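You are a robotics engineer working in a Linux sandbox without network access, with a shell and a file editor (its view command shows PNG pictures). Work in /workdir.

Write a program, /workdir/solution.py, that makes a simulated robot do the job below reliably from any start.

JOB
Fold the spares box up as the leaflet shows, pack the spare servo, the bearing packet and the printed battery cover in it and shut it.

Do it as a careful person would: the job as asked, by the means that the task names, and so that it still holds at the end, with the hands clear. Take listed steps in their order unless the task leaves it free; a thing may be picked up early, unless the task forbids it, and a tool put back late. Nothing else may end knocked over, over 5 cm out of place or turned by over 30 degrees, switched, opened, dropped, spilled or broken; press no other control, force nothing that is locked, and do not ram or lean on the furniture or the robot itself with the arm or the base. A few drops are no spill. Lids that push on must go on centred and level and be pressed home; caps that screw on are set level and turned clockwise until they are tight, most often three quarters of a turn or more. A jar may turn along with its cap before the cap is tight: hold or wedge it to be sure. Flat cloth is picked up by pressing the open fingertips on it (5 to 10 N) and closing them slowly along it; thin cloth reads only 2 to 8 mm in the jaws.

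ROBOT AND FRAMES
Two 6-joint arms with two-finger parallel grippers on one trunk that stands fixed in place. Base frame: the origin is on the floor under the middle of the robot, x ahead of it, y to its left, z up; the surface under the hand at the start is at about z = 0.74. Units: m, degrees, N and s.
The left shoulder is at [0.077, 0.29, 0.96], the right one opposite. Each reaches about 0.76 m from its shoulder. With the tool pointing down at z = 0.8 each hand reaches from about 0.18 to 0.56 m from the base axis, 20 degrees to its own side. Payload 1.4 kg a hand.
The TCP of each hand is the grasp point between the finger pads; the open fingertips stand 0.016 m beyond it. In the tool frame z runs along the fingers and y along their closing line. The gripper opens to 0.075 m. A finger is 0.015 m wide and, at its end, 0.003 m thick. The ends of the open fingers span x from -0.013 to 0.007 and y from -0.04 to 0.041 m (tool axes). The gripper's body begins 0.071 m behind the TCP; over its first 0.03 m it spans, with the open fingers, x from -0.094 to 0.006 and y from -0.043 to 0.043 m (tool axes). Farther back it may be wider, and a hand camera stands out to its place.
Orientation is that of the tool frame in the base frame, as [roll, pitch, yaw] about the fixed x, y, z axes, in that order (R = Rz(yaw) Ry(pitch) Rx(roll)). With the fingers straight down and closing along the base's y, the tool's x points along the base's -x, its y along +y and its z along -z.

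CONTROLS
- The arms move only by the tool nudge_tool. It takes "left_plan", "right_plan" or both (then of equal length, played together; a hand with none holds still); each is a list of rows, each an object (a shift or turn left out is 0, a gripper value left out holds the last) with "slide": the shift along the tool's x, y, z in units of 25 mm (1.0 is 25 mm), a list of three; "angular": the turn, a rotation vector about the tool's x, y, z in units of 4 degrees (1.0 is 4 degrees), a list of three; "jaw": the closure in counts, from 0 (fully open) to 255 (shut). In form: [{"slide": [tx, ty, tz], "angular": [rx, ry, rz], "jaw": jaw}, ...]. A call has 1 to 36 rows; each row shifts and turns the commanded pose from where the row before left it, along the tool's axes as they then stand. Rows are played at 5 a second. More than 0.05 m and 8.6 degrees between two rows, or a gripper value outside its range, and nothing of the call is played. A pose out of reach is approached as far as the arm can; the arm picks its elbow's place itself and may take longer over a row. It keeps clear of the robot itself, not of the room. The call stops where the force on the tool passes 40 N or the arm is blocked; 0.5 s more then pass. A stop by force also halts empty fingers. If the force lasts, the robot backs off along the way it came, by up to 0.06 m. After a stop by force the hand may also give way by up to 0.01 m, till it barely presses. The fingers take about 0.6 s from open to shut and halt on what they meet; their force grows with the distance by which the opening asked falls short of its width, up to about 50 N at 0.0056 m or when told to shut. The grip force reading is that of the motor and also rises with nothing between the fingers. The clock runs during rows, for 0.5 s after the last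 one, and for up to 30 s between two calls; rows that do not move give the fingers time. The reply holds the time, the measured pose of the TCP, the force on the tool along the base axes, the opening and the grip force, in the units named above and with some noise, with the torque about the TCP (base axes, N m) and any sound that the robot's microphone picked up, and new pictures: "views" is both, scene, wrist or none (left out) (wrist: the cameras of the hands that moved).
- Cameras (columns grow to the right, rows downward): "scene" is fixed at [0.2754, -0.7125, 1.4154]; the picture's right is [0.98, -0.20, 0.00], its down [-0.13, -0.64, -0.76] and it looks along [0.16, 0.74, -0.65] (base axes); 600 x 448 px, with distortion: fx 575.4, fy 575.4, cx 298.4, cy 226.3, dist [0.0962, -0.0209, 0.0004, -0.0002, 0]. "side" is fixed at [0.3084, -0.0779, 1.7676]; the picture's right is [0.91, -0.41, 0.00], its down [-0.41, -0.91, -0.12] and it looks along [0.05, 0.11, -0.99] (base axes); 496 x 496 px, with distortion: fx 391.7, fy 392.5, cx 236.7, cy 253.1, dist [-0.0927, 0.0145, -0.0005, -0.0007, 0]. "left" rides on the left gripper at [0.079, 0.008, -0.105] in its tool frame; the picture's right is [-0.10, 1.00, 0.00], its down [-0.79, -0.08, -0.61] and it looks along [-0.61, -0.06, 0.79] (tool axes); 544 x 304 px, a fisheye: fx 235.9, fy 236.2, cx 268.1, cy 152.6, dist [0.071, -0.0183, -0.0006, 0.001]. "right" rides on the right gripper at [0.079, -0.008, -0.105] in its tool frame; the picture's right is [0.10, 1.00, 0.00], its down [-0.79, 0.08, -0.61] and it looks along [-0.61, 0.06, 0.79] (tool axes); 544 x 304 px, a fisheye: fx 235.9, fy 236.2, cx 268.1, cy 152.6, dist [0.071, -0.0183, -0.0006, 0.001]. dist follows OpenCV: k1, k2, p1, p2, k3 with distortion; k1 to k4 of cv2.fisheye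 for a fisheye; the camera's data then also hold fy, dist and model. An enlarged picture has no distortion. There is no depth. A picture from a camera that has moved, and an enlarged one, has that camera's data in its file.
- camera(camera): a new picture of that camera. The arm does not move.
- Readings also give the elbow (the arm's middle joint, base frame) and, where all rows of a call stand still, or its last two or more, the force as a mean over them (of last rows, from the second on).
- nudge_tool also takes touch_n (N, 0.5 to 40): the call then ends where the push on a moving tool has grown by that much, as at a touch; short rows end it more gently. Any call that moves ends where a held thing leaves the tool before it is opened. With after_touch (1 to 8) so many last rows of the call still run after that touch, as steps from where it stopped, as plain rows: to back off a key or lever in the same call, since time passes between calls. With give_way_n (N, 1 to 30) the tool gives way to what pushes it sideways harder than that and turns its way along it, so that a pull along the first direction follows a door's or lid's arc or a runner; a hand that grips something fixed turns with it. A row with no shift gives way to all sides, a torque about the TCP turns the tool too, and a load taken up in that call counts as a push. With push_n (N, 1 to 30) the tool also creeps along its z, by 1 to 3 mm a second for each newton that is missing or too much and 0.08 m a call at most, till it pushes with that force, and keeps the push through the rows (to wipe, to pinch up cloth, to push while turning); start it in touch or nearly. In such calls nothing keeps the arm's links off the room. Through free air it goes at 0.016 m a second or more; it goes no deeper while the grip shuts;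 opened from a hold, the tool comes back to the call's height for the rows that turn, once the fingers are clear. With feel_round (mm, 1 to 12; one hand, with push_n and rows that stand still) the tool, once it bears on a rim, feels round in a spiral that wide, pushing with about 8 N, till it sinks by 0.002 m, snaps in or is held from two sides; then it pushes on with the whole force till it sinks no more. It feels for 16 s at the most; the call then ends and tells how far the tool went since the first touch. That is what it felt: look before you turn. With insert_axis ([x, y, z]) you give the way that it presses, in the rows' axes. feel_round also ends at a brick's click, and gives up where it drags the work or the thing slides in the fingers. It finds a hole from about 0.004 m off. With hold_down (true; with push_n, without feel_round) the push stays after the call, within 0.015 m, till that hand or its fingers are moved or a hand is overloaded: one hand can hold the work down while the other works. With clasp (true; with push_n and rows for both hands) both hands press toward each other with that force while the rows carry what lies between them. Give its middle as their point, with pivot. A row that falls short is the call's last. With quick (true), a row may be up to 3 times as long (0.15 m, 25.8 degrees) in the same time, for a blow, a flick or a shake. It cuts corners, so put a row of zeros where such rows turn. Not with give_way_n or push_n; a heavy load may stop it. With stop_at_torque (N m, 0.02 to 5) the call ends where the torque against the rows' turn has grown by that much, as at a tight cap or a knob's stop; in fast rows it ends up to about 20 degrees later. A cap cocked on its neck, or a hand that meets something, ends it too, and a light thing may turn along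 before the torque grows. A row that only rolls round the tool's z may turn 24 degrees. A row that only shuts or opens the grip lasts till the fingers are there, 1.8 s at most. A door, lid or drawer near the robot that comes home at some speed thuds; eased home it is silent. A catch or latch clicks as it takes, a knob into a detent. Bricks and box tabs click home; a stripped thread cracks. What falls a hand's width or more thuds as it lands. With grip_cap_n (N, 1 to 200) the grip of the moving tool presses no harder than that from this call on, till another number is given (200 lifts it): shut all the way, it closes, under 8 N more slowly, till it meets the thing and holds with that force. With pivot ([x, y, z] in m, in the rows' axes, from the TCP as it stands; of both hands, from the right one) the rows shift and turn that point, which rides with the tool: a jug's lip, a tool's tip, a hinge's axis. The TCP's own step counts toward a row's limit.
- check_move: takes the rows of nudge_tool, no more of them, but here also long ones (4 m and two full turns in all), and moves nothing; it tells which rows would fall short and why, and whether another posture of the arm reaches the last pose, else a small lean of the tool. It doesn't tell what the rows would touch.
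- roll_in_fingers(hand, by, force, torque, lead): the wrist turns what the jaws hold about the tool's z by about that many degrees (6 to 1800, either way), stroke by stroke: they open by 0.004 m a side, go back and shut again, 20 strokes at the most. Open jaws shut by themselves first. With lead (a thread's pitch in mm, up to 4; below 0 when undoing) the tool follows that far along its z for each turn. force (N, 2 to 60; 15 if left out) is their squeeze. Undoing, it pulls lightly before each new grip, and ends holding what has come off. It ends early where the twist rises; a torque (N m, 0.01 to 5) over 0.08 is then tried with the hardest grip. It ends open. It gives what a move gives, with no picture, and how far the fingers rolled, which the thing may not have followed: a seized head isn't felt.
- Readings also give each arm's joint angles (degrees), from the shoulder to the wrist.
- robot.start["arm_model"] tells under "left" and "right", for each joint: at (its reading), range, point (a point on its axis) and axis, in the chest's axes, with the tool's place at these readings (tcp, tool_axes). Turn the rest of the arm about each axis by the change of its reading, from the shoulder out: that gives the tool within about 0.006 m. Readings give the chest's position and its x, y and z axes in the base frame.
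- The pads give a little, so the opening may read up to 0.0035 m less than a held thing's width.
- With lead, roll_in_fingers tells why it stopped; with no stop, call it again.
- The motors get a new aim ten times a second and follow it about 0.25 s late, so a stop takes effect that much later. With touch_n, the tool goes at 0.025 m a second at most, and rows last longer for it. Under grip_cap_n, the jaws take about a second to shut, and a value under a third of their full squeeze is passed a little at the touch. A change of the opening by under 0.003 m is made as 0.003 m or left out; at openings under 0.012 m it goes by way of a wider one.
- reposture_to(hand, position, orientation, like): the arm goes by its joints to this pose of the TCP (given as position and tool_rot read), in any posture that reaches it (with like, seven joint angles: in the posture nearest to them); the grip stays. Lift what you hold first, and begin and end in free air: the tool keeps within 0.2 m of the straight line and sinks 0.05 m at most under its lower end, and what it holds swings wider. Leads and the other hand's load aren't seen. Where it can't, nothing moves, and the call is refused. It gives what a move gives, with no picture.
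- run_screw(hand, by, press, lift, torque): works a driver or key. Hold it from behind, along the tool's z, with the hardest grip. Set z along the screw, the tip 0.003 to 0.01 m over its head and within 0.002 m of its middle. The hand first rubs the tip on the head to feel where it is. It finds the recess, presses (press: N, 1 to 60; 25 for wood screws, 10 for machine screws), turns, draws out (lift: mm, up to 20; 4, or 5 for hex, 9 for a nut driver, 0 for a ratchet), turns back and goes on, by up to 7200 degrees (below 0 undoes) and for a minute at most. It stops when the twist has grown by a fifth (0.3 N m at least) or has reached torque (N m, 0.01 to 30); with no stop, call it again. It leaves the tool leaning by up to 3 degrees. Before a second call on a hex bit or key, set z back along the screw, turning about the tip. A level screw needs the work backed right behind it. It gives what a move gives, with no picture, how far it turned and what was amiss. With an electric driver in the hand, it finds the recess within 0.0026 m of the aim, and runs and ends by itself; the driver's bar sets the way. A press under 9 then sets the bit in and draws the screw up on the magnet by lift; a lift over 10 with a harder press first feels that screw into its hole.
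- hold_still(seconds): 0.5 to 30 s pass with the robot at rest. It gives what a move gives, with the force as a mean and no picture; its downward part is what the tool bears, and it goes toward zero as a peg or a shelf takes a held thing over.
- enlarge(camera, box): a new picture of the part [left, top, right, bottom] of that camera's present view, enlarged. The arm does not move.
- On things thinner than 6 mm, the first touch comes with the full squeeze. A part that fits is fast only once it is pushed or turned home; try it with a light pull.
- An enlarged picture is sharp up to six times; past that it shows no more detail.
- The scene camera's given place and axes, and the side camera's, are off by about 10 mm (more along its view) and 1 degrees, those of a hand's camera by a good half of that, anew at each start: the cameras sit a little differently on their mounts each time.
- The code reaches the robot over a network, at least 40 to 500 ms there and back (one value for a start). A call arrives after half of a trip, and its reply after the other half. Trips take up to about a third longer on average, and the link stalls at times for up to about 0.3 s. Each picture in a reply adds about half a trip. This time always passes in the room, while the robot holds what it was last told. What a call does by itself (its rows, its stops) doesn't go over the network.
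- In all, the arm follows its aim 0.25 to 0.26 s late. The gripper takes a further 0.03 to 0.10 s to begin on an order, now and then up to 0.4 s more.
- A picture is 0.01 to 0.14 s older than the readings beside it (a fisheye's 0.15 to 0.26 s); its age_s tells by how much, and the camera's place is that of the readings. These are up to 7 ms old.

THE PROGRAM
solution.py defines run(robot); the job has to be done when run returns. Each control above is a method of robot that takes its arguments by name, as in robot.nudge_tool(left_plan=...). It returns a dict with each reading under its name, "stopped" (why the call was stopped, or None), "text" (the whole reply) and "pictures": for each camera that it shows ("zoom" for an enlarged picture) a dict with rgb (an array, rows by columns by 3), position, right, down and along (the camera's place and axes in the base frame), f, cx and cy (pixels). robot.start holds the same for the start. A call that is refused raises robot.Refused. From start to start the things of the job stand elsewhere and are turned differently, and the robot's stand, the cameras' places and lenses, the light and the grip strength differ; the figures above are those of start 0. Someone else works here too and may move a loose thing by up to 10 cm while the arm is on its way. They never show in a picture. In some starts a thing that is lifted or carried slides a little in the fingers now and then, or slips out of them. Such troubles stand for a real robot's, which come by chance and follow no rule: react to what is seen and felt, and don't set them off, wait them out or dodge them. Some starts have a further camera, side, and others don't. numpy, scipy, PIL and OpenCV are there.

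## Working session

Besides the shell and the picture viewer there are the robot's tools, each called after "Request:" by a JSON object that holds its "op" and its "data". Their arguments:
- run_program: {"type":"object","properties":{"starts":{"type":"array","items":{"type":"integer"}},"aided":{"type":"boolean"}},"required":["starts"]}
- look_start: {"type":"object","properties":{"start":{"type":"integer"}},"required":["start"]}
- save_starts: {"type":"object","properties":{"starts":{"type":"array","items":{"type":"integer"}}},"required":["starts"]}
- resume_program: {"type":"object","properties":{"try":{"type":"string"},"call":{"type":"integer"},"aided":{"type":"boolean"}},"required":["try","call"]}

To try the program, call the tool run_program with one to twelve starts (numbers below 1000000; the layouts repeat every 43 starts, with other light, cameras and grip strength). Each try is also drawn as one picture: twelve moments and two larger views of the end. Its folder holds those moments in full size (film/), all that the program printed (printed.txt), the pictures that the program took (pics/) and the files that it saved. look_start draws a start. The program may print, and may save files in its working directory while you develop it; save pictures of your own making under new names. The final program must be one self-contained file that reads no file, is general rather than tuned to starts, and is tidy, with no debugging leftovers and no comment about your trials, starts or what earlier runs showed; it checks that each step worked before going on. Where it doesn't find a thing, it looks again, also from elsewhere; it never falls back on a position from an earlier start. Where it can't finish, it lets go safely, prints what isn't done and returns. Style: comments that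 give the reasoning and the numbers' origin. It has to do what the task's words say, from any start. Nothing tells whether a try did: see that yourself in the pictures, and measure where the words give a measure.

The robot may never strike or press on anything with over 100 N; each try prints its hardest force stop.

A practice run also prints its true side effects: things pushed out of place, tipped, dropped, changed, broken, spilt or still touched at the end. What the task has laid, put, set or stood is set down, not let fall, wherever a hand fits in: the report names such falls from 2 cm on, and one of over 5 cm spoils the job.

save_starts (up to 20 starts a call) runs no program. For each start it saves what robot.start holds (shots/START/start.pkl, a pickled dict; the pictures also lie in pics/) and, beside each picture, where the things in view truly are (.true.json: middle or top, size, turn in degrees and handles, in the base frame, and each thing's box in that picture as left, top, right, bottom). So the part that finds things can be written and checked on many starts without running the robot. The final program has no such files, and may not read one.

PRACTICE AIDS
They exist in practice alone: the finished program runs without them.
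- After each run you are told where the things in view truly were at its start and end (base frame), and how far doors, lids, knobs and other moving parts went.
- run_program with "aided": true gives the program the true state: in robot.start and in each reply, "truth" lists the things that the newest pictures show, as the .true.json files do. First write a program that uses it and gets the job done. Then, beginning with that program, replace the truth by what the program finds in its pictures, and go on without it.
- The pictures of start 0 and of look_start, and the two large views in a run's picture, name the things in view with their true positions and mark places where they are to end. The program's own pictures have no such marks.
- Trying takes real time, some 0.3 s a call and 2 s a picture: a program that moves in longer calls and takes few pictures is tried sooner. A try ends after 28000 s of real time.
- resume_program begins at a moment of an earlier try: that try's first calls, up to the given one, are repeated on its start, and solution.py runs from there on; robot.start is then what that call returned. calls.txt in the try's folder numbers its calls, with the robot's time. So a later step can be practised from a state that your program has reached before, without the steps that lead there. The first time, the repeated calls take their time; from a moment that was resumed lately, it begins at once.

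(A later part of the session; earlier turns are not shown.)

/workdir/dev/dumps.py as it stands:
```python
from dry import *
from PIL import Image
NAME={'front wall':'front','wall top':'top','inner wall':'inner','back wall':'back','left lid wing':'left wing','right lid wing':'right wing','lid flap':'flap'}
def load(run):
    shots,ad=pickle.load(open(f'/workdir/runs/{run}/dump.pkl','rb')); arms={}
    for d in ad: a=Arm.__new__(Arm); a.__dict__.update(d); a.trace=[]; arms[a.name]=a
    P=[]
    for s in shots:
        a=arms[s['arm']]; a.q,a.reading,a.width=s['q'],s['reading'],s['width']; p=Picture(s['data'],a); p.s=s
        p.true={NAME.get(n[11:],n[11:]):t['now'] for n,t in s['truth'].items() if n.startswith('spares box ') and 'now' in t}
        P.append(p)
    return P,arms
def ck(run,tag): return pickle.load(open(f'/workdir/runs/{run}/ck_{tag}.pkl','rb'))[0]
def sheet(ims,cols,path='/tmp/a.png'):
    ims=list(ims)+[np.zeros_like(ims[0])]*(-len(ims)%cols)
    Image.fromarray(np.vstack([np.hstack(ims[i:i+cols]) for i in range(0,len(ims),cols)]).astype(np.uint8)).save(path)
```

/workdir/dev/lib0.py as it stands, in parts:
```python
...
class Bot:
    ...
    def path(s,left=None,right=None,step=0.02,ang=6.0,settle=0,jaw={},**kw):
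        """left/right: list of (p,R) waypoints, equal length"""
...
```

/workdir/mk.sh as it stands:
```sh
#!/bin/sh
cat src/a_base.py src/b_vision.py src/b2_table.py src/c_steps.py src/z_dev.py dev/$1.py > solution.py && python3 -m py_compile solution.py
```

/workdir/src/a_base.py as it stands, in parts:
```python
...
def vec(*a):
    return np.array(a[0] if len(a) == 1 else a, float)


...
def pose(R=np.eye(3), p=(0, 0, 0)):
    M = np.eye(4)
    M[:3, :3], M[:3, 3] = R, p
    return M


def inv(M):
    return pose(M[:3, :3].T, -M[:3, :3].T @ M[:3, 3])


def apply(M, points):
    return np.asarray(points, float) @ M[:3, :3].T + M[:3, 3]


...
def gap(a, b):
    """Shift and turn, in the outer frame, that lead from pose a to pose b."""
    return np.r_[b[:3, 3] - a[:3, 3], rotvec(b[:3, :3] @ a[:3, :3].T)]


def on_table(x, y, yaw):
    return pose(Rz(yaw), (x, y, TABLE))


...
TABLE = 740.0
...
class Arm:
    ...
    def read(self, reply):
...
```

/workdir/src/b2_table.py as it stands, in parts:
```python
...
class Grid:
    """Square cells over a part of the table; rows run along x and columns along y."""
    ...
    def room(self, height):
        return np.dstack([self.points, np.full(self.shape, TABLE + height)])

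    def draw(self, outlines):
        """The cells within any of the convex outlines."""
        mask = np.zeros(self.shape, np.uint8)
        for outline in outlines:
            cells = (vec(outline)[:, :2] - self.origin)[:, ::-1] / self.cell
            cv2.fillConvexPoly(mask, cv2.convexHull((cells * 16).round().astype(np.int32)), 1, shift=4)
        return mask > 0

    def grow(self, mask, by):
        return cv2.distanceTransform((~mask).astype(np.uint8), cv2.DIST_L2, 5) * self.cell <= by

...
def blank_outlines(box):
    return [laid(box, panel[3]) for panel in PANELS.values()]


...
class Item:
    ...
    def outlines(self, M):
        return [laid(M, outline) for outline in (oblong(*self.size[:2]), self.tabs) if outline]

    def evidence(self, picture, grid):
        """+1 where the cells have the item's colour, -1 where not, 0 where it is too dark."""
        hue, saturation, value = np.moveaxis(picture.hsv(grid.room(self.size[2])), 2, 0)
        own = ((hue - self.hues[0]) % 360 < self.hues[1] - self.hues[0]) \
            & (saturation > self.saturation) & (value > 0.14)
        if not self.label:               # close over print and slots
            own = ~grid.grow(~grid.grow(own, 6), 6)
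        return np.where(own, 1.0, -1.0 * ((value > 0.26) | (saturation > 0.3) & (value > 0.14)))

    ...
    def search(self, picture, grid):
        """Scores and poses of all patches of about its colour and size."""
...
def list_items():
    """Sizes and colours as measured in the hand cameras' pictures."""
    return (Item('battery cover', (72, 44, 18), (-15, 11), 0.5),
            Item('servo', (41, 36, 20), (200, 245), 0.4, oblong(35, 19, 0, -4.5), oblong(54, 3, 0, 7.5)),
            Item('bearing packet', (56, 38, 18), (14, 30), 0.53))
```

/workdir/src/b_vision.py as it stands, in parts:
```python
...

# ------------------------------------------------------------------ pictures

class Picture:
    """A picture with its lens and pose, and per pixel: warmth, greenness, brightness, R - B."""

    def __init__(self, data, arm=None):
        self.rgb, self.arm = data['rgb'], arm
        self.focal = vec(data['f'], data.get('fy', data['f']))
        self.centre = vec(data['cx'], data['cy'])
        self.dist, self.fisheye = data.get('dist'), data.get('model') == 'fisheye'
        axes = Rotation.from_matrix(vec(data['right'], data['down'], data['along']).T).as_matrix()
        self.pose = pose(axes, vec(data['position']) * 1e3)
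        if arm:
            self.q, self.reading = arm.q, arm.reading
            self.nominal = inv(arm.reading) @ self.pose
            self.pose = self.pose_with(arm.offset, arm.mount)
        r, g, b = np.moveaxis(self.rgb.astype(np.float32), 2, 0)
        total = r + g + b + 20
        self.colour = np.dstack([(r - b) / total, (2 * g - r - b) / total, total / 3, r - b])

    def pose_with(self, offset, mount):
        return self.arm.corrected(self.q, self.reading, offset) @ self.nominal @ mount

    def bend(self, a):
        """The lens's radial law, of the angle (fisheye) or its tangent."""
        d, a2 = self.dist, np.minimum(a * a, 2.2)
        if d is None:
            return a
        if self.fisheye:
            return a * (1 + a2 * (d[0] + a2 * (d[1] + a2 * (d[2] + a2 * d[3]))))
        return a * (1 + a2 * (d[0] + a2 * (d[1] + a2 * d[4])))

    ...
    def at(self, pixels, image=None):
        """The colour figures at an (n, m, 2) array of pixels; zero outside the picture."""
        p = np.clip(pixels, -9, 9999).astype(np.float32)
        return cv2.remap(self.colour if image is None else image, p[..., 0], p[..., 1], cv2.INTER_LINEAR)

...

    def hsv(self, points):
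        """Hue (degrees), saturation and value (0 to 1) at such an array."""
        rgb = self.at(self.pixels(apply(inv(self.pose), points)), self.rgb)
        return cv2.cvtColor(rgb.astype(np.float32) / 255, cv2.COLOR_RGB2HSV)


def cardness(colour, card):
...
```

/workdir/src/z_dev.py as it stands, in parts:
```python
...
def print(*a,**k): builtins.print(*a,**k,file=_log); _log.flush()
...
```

View /tmp/a.png

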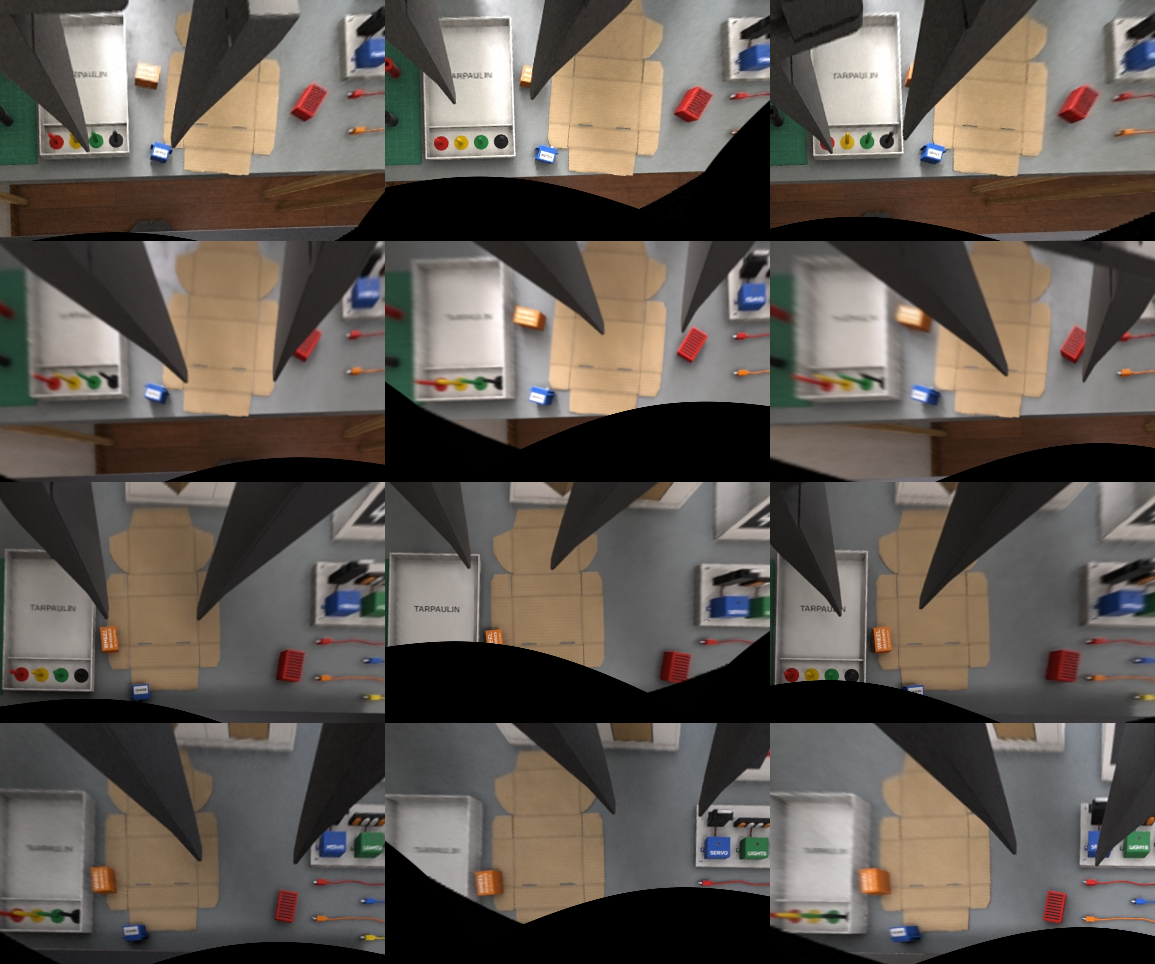

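```bash
cd /workdir; python3 - <<'E'
s=open('src/b_vision.py').read()
s=s.replace('''            self.pose = self.pose_with(arm.offset, arm.mount)
        r, g, b''','''            self.pose = self.pose_with(arm.offset, arm.mount)
            self.hand = self.own_hand(arm.width)
        r, g, b''')
s=s.replace('''    def bend(self, a):''','''    def own_hand(self, width):
        """The pixels that the camera's own gripper covers, with 5 pixels to spare."""
        mask = np.zeros(self.rgb.shape[:2], np.uint8)
        for solid in hand_solids(width)[:3]:
            pixels = self.pixels(apply(inv(self.nominal @ self.arm.mount), solid))
            cv2.fillConvexPoly(mask, cv2.convexHull(pixels.round().astype(np.int32)), 1)
        return cv2.dilate(mask, np.ones((11, 11))).astype(np.float32)

    def bend(self, a):''')
s=s.replace('''# ------------------------------------------------------------------ pictures
''','''# ------------------------------------------------------------------ pictures

def hand_solids(width):
    """Corners of the two fingers and of the gripper's body, in the fingertip frame. A finger
    is a triangular plate, straight on the camera's side, that thickens towards its root."""
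    fingers = [vec([(x, s * (width / 2 + y), -z) for z, thick in ((0, 3), (27, 7), (70, 25), (87, 25))
                    for x in (6, -6 - 0.9 * z) for y in (0, thick)]) for s in (1, -1)]
    body = vec([(x, y, z) for x in (6, -94) for y in (-47, -20, 20, 47) for z in (-83, -110)])
    return [*fingers, body]

''')
s=s.replace('''    def hsv(self, points):
        """Hue (degrees), saturation and value (0 to 1) at such an array."""
        rgb = self.at(self.pixels(apply(inv(self.pose), points)), self.rgb)
        return cv2.cvtColor(rgb.astype(np.float32) / 255, cv2.COLOR_RGB2HSV)
''','''    def hsv(self, points):
        """Hue (degrees), saturation and value (0 to 1) at such an array; 0 where it is hidden."""
        pixels = self.pixels(apply(inv(self.pose), points))
        rgb = self.at(pixels, self.rgb) * (self.at(pixels, 1 - self.hand) > 0.99)[..., None]
        return np.moveaxis(cv2.cvtColor(rgb.astype(np.float32) / 255, cv2.COLOR_RGB2HSV), 2, 0)
''').replace("        if arm:\n            self.q,","        self.hand = np.zeros(self.rgb.shape[:2], np.float32)\n        if arm:\n            self.q,")
open('src/b_vision.py','w').write(s)
s=open('src/b2_table.py').read()
s=s.replace("np.moveaxis(picture.hsv(grid.room(self.size[2])), 2, 0)","picture.hsv(grid.room(self.size[2]))")
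s=s.replace('''        return np.where(own, 1.0, -1.0 * ((value > 0.26) | (saturation > 0.3) & (value > 0.14)))''','''        return np.where(own, 1.0, -1.0 * (value > 0.14))''').replace("0 where it is too dark","0 where they are hidden")
s+='''

BENCH = Grid((440, 0), vec(300, 480), 3)     # all of the table that the hands can reach


def locate(item, pictures, grid=BENCH, allowed=None):
    """Gives an item the pose that fits best in any picture; False if none fits well."""
    found = []
    for picture in pictures:
        for score, M in item.search(picture, grid):
            if score > 0.55 and (allowed is None or allowed(M)):
                # Among good fits the nearest camera's is the most exact.
                found.append((score - np.linalg.norm(picture.pose[:3, 3] - M[:3, 3]) / 2000, M, score))
    if found:
        _, item.pose, item.score = max(found, key=lambda f: f[0])
    return bool(found)


def free_table(pictures, box, items):
    """The cells of bare table around the flat blank, counting it and the items as bare.

    The table is plain grey: any edge or colour belongs to a thing or to the table's rim."""
    card = BENCH.grow(BENCH.draw(blank_outlines(box)), 9)
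    busy, weights = np.zeros(BENCH.shape), np.zeros(BENCH.shape)
    ours = card.copy()
    for picture in pictures:
        eye = picture.pose[:3, 3]
        _, saturation, value = picture.hsv(BENCH.room(0))
        shapes = [np.r_[foot, eye + (foot - eye) * (eye[2] - TABLE) / (eye[2] - TABLE - 20)]
                  for item in items for foot in item.outlines(item.pose)]
        known = ~BENCH.grow(value < 0.06, 9) & ~card & ~BENCH.grow(BENCH.draw(shapes), 18)
        steep = np.hypot(*np.gradient(cv2.GaussianBlur(np.log(value + 0.05), (0, 0), 0.7)))
        weight = known * (np.linalg.norm(BENCH.room(0) - eye, axis=2) / 300) ** -5
        busy += weight * np.maximum(steep / 0.045, saturation / 0.27)
        weights += weight
    for item in items:
        ours |= BENCH.grow(BENCH.draw(item.outlines(item.pose)), 30)
    busy = np.where(weights > 0, busy / np.maximum(weights, 1e-9) > 1, ~ours)
    # Gaps under 24 mm are closed, so that the inside of a tray does not count as table.
    labels = cv2.connectedComponents((~BENCH.grow(busy, 12)).astype(np.uint8), connectivity=4)[1]
    return BENCH.grow(labels == np.bincount(labels[card]).argmax(), 10), busy
'''
open('src/b2_table.py','w').write(s)
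E
cat > /tmp/t2.py <<'E'
import sys,time; sys.path.insert(0,'/workdir/dev')
from dumps import *
ims=[]
for s in (0,1,2,4,5,7,9,11,13,19):
    P,arms=load(f'061_start{s}'); c=ck(f'061_start{s}','cal'); box=c['box']; items=list_items(); o=str(s); t0=time.time()
    for it,n in zip(items,('printed battery cover','spare servo','bearing packet')):
        ok=locate(it,P[:6],allowed=lambda M:np.linalg.norm(M[:2,3]-box[:2,3])<330)
        t=c['truth'][n]; T=c['X']@on_table(*vec(t['centre'][:2])*1e3,t['yaw']+(90 if n[0]=='p' else 0))
        d=gap(T,it.pose); o+=f' | {it.score:.2f} {d[:2]} {(d[5]+90)%180-90:.0f}'
    free,busy=free_table(P[:6],box,items); print(o,f'{time.time()-t0:.1f}s')
    im=np.median([p.at(p.pixels(apply(inv(p.pose),BENCH.room(0))),p.rgb) for p in P[:6]],0)
    im[busy]=(255,0,255); im[free]=im[free]*0.6+vec(0,90,0); ims.append(im[::-1,::-1])
sheet(ims,4)
E
python3 /tmp/t2.py
```

```text
0 | 0.86 [-2.7 -3.5] 1 | 0.78 [-2.7  2.3] 0 | 0.94 [-0.9  2.5] -0 1.6s
1 | 0.86 [-2.5 -1.2] -1 | 0.84 [-1.1 -1.4] 0 | 0.81 [1.4 1.8] 4 1.5s
2 | 0.84 [-4.9 -3.8] 0 | 0.81 [-1.8 -1.9] -3 | 0.93 [-1.3  2.6] -1 1.2s
4 | 0.87 [-2.  -2.1] -1 | 0.82 [-3.3 -0.6] 0 | 0.93 [-1.1  1.7] 0 1.1sTraceback (most recent call last):
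  File "/tmp/t2.py", line 9, in <module>
    d=gap(T,it.pose); o+=f' | {it.score:.2f} {d[:2]} {(d[5]+90)%180-90:.0f}'
  File "<string>", line 62, in gap
TypeError: 'NoneType' object is not subscriptable
```

View /tmp/a.png

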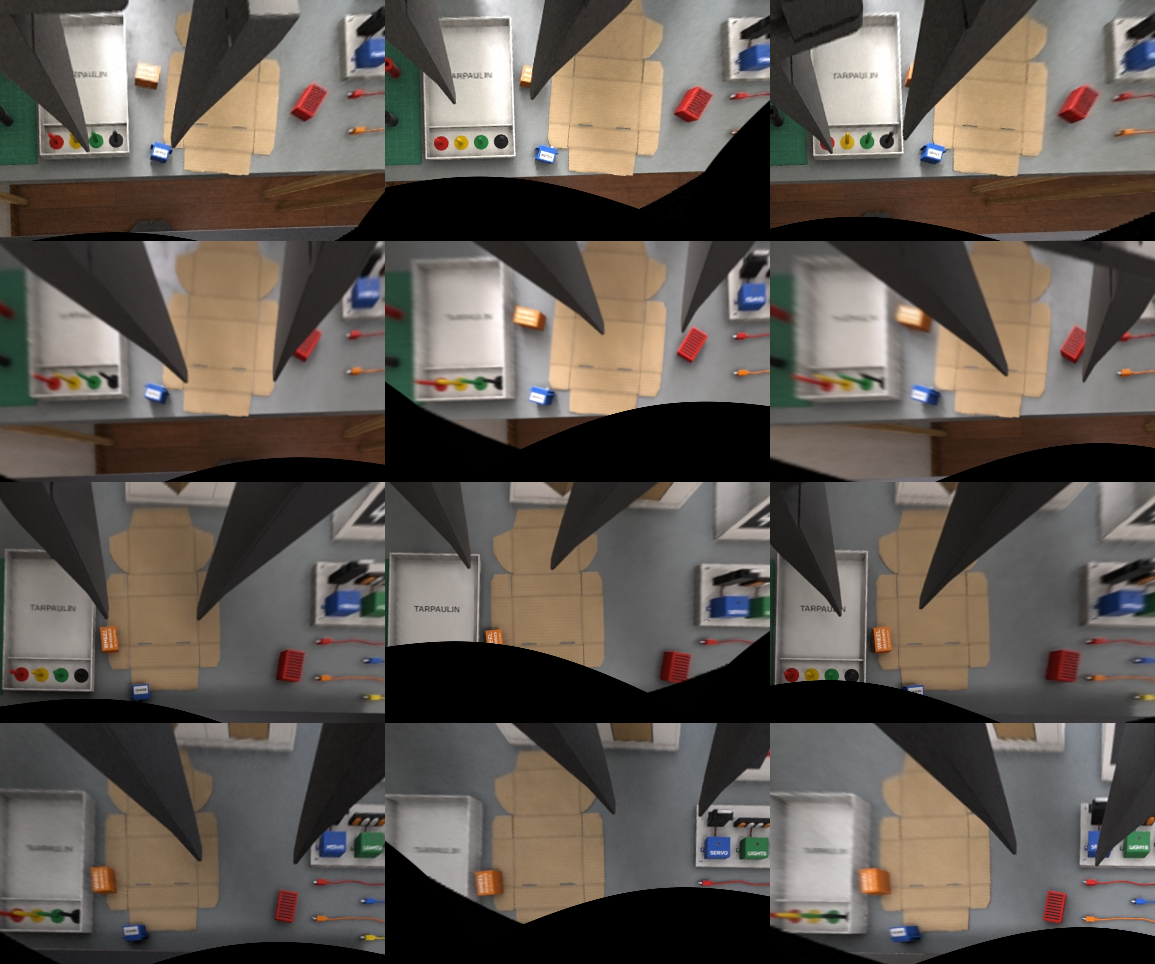

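```bash
cd /workdir && ls && ls src dev && wc -l src/*
```

```text
__pycache__
dev
lg
mk.sh
mont.py
pics
runs
shots
solution.py
src
start0
dev:
cal1.py
cal2.py
cal3.py
dry.py
dumps.py
e1.py
e10.py
e11.py
e12.py
e13.py
e14.py
e15.py
e2.py
e3.py
e4.py
e5.py
e6.py
e7.py
e8.py
e9.py
geo1.py
k1.py
k2.py
k3.py
k4.py
lag1.py
lay.py
lib0.py
stiff.py
tcal.py
tips1.py
tri.py
v0.py
x1.py
x10.py
x11.py
x12.py
x13.py
x14.py
x15.py
x16.py
x2.py
x3.py
x4.py
x5.py
x6.py
x7.py
x8.py
x9.py

src:
a_base.py
b2_table.py
b_vision.py
c_steps.py
z_dev.py
  252 src/a_base.py
  167 src/b2_table.py
  346 src/b_vision.py
  406 src/c_steps.py
   98 src/z_dev.py
 1269 total
```

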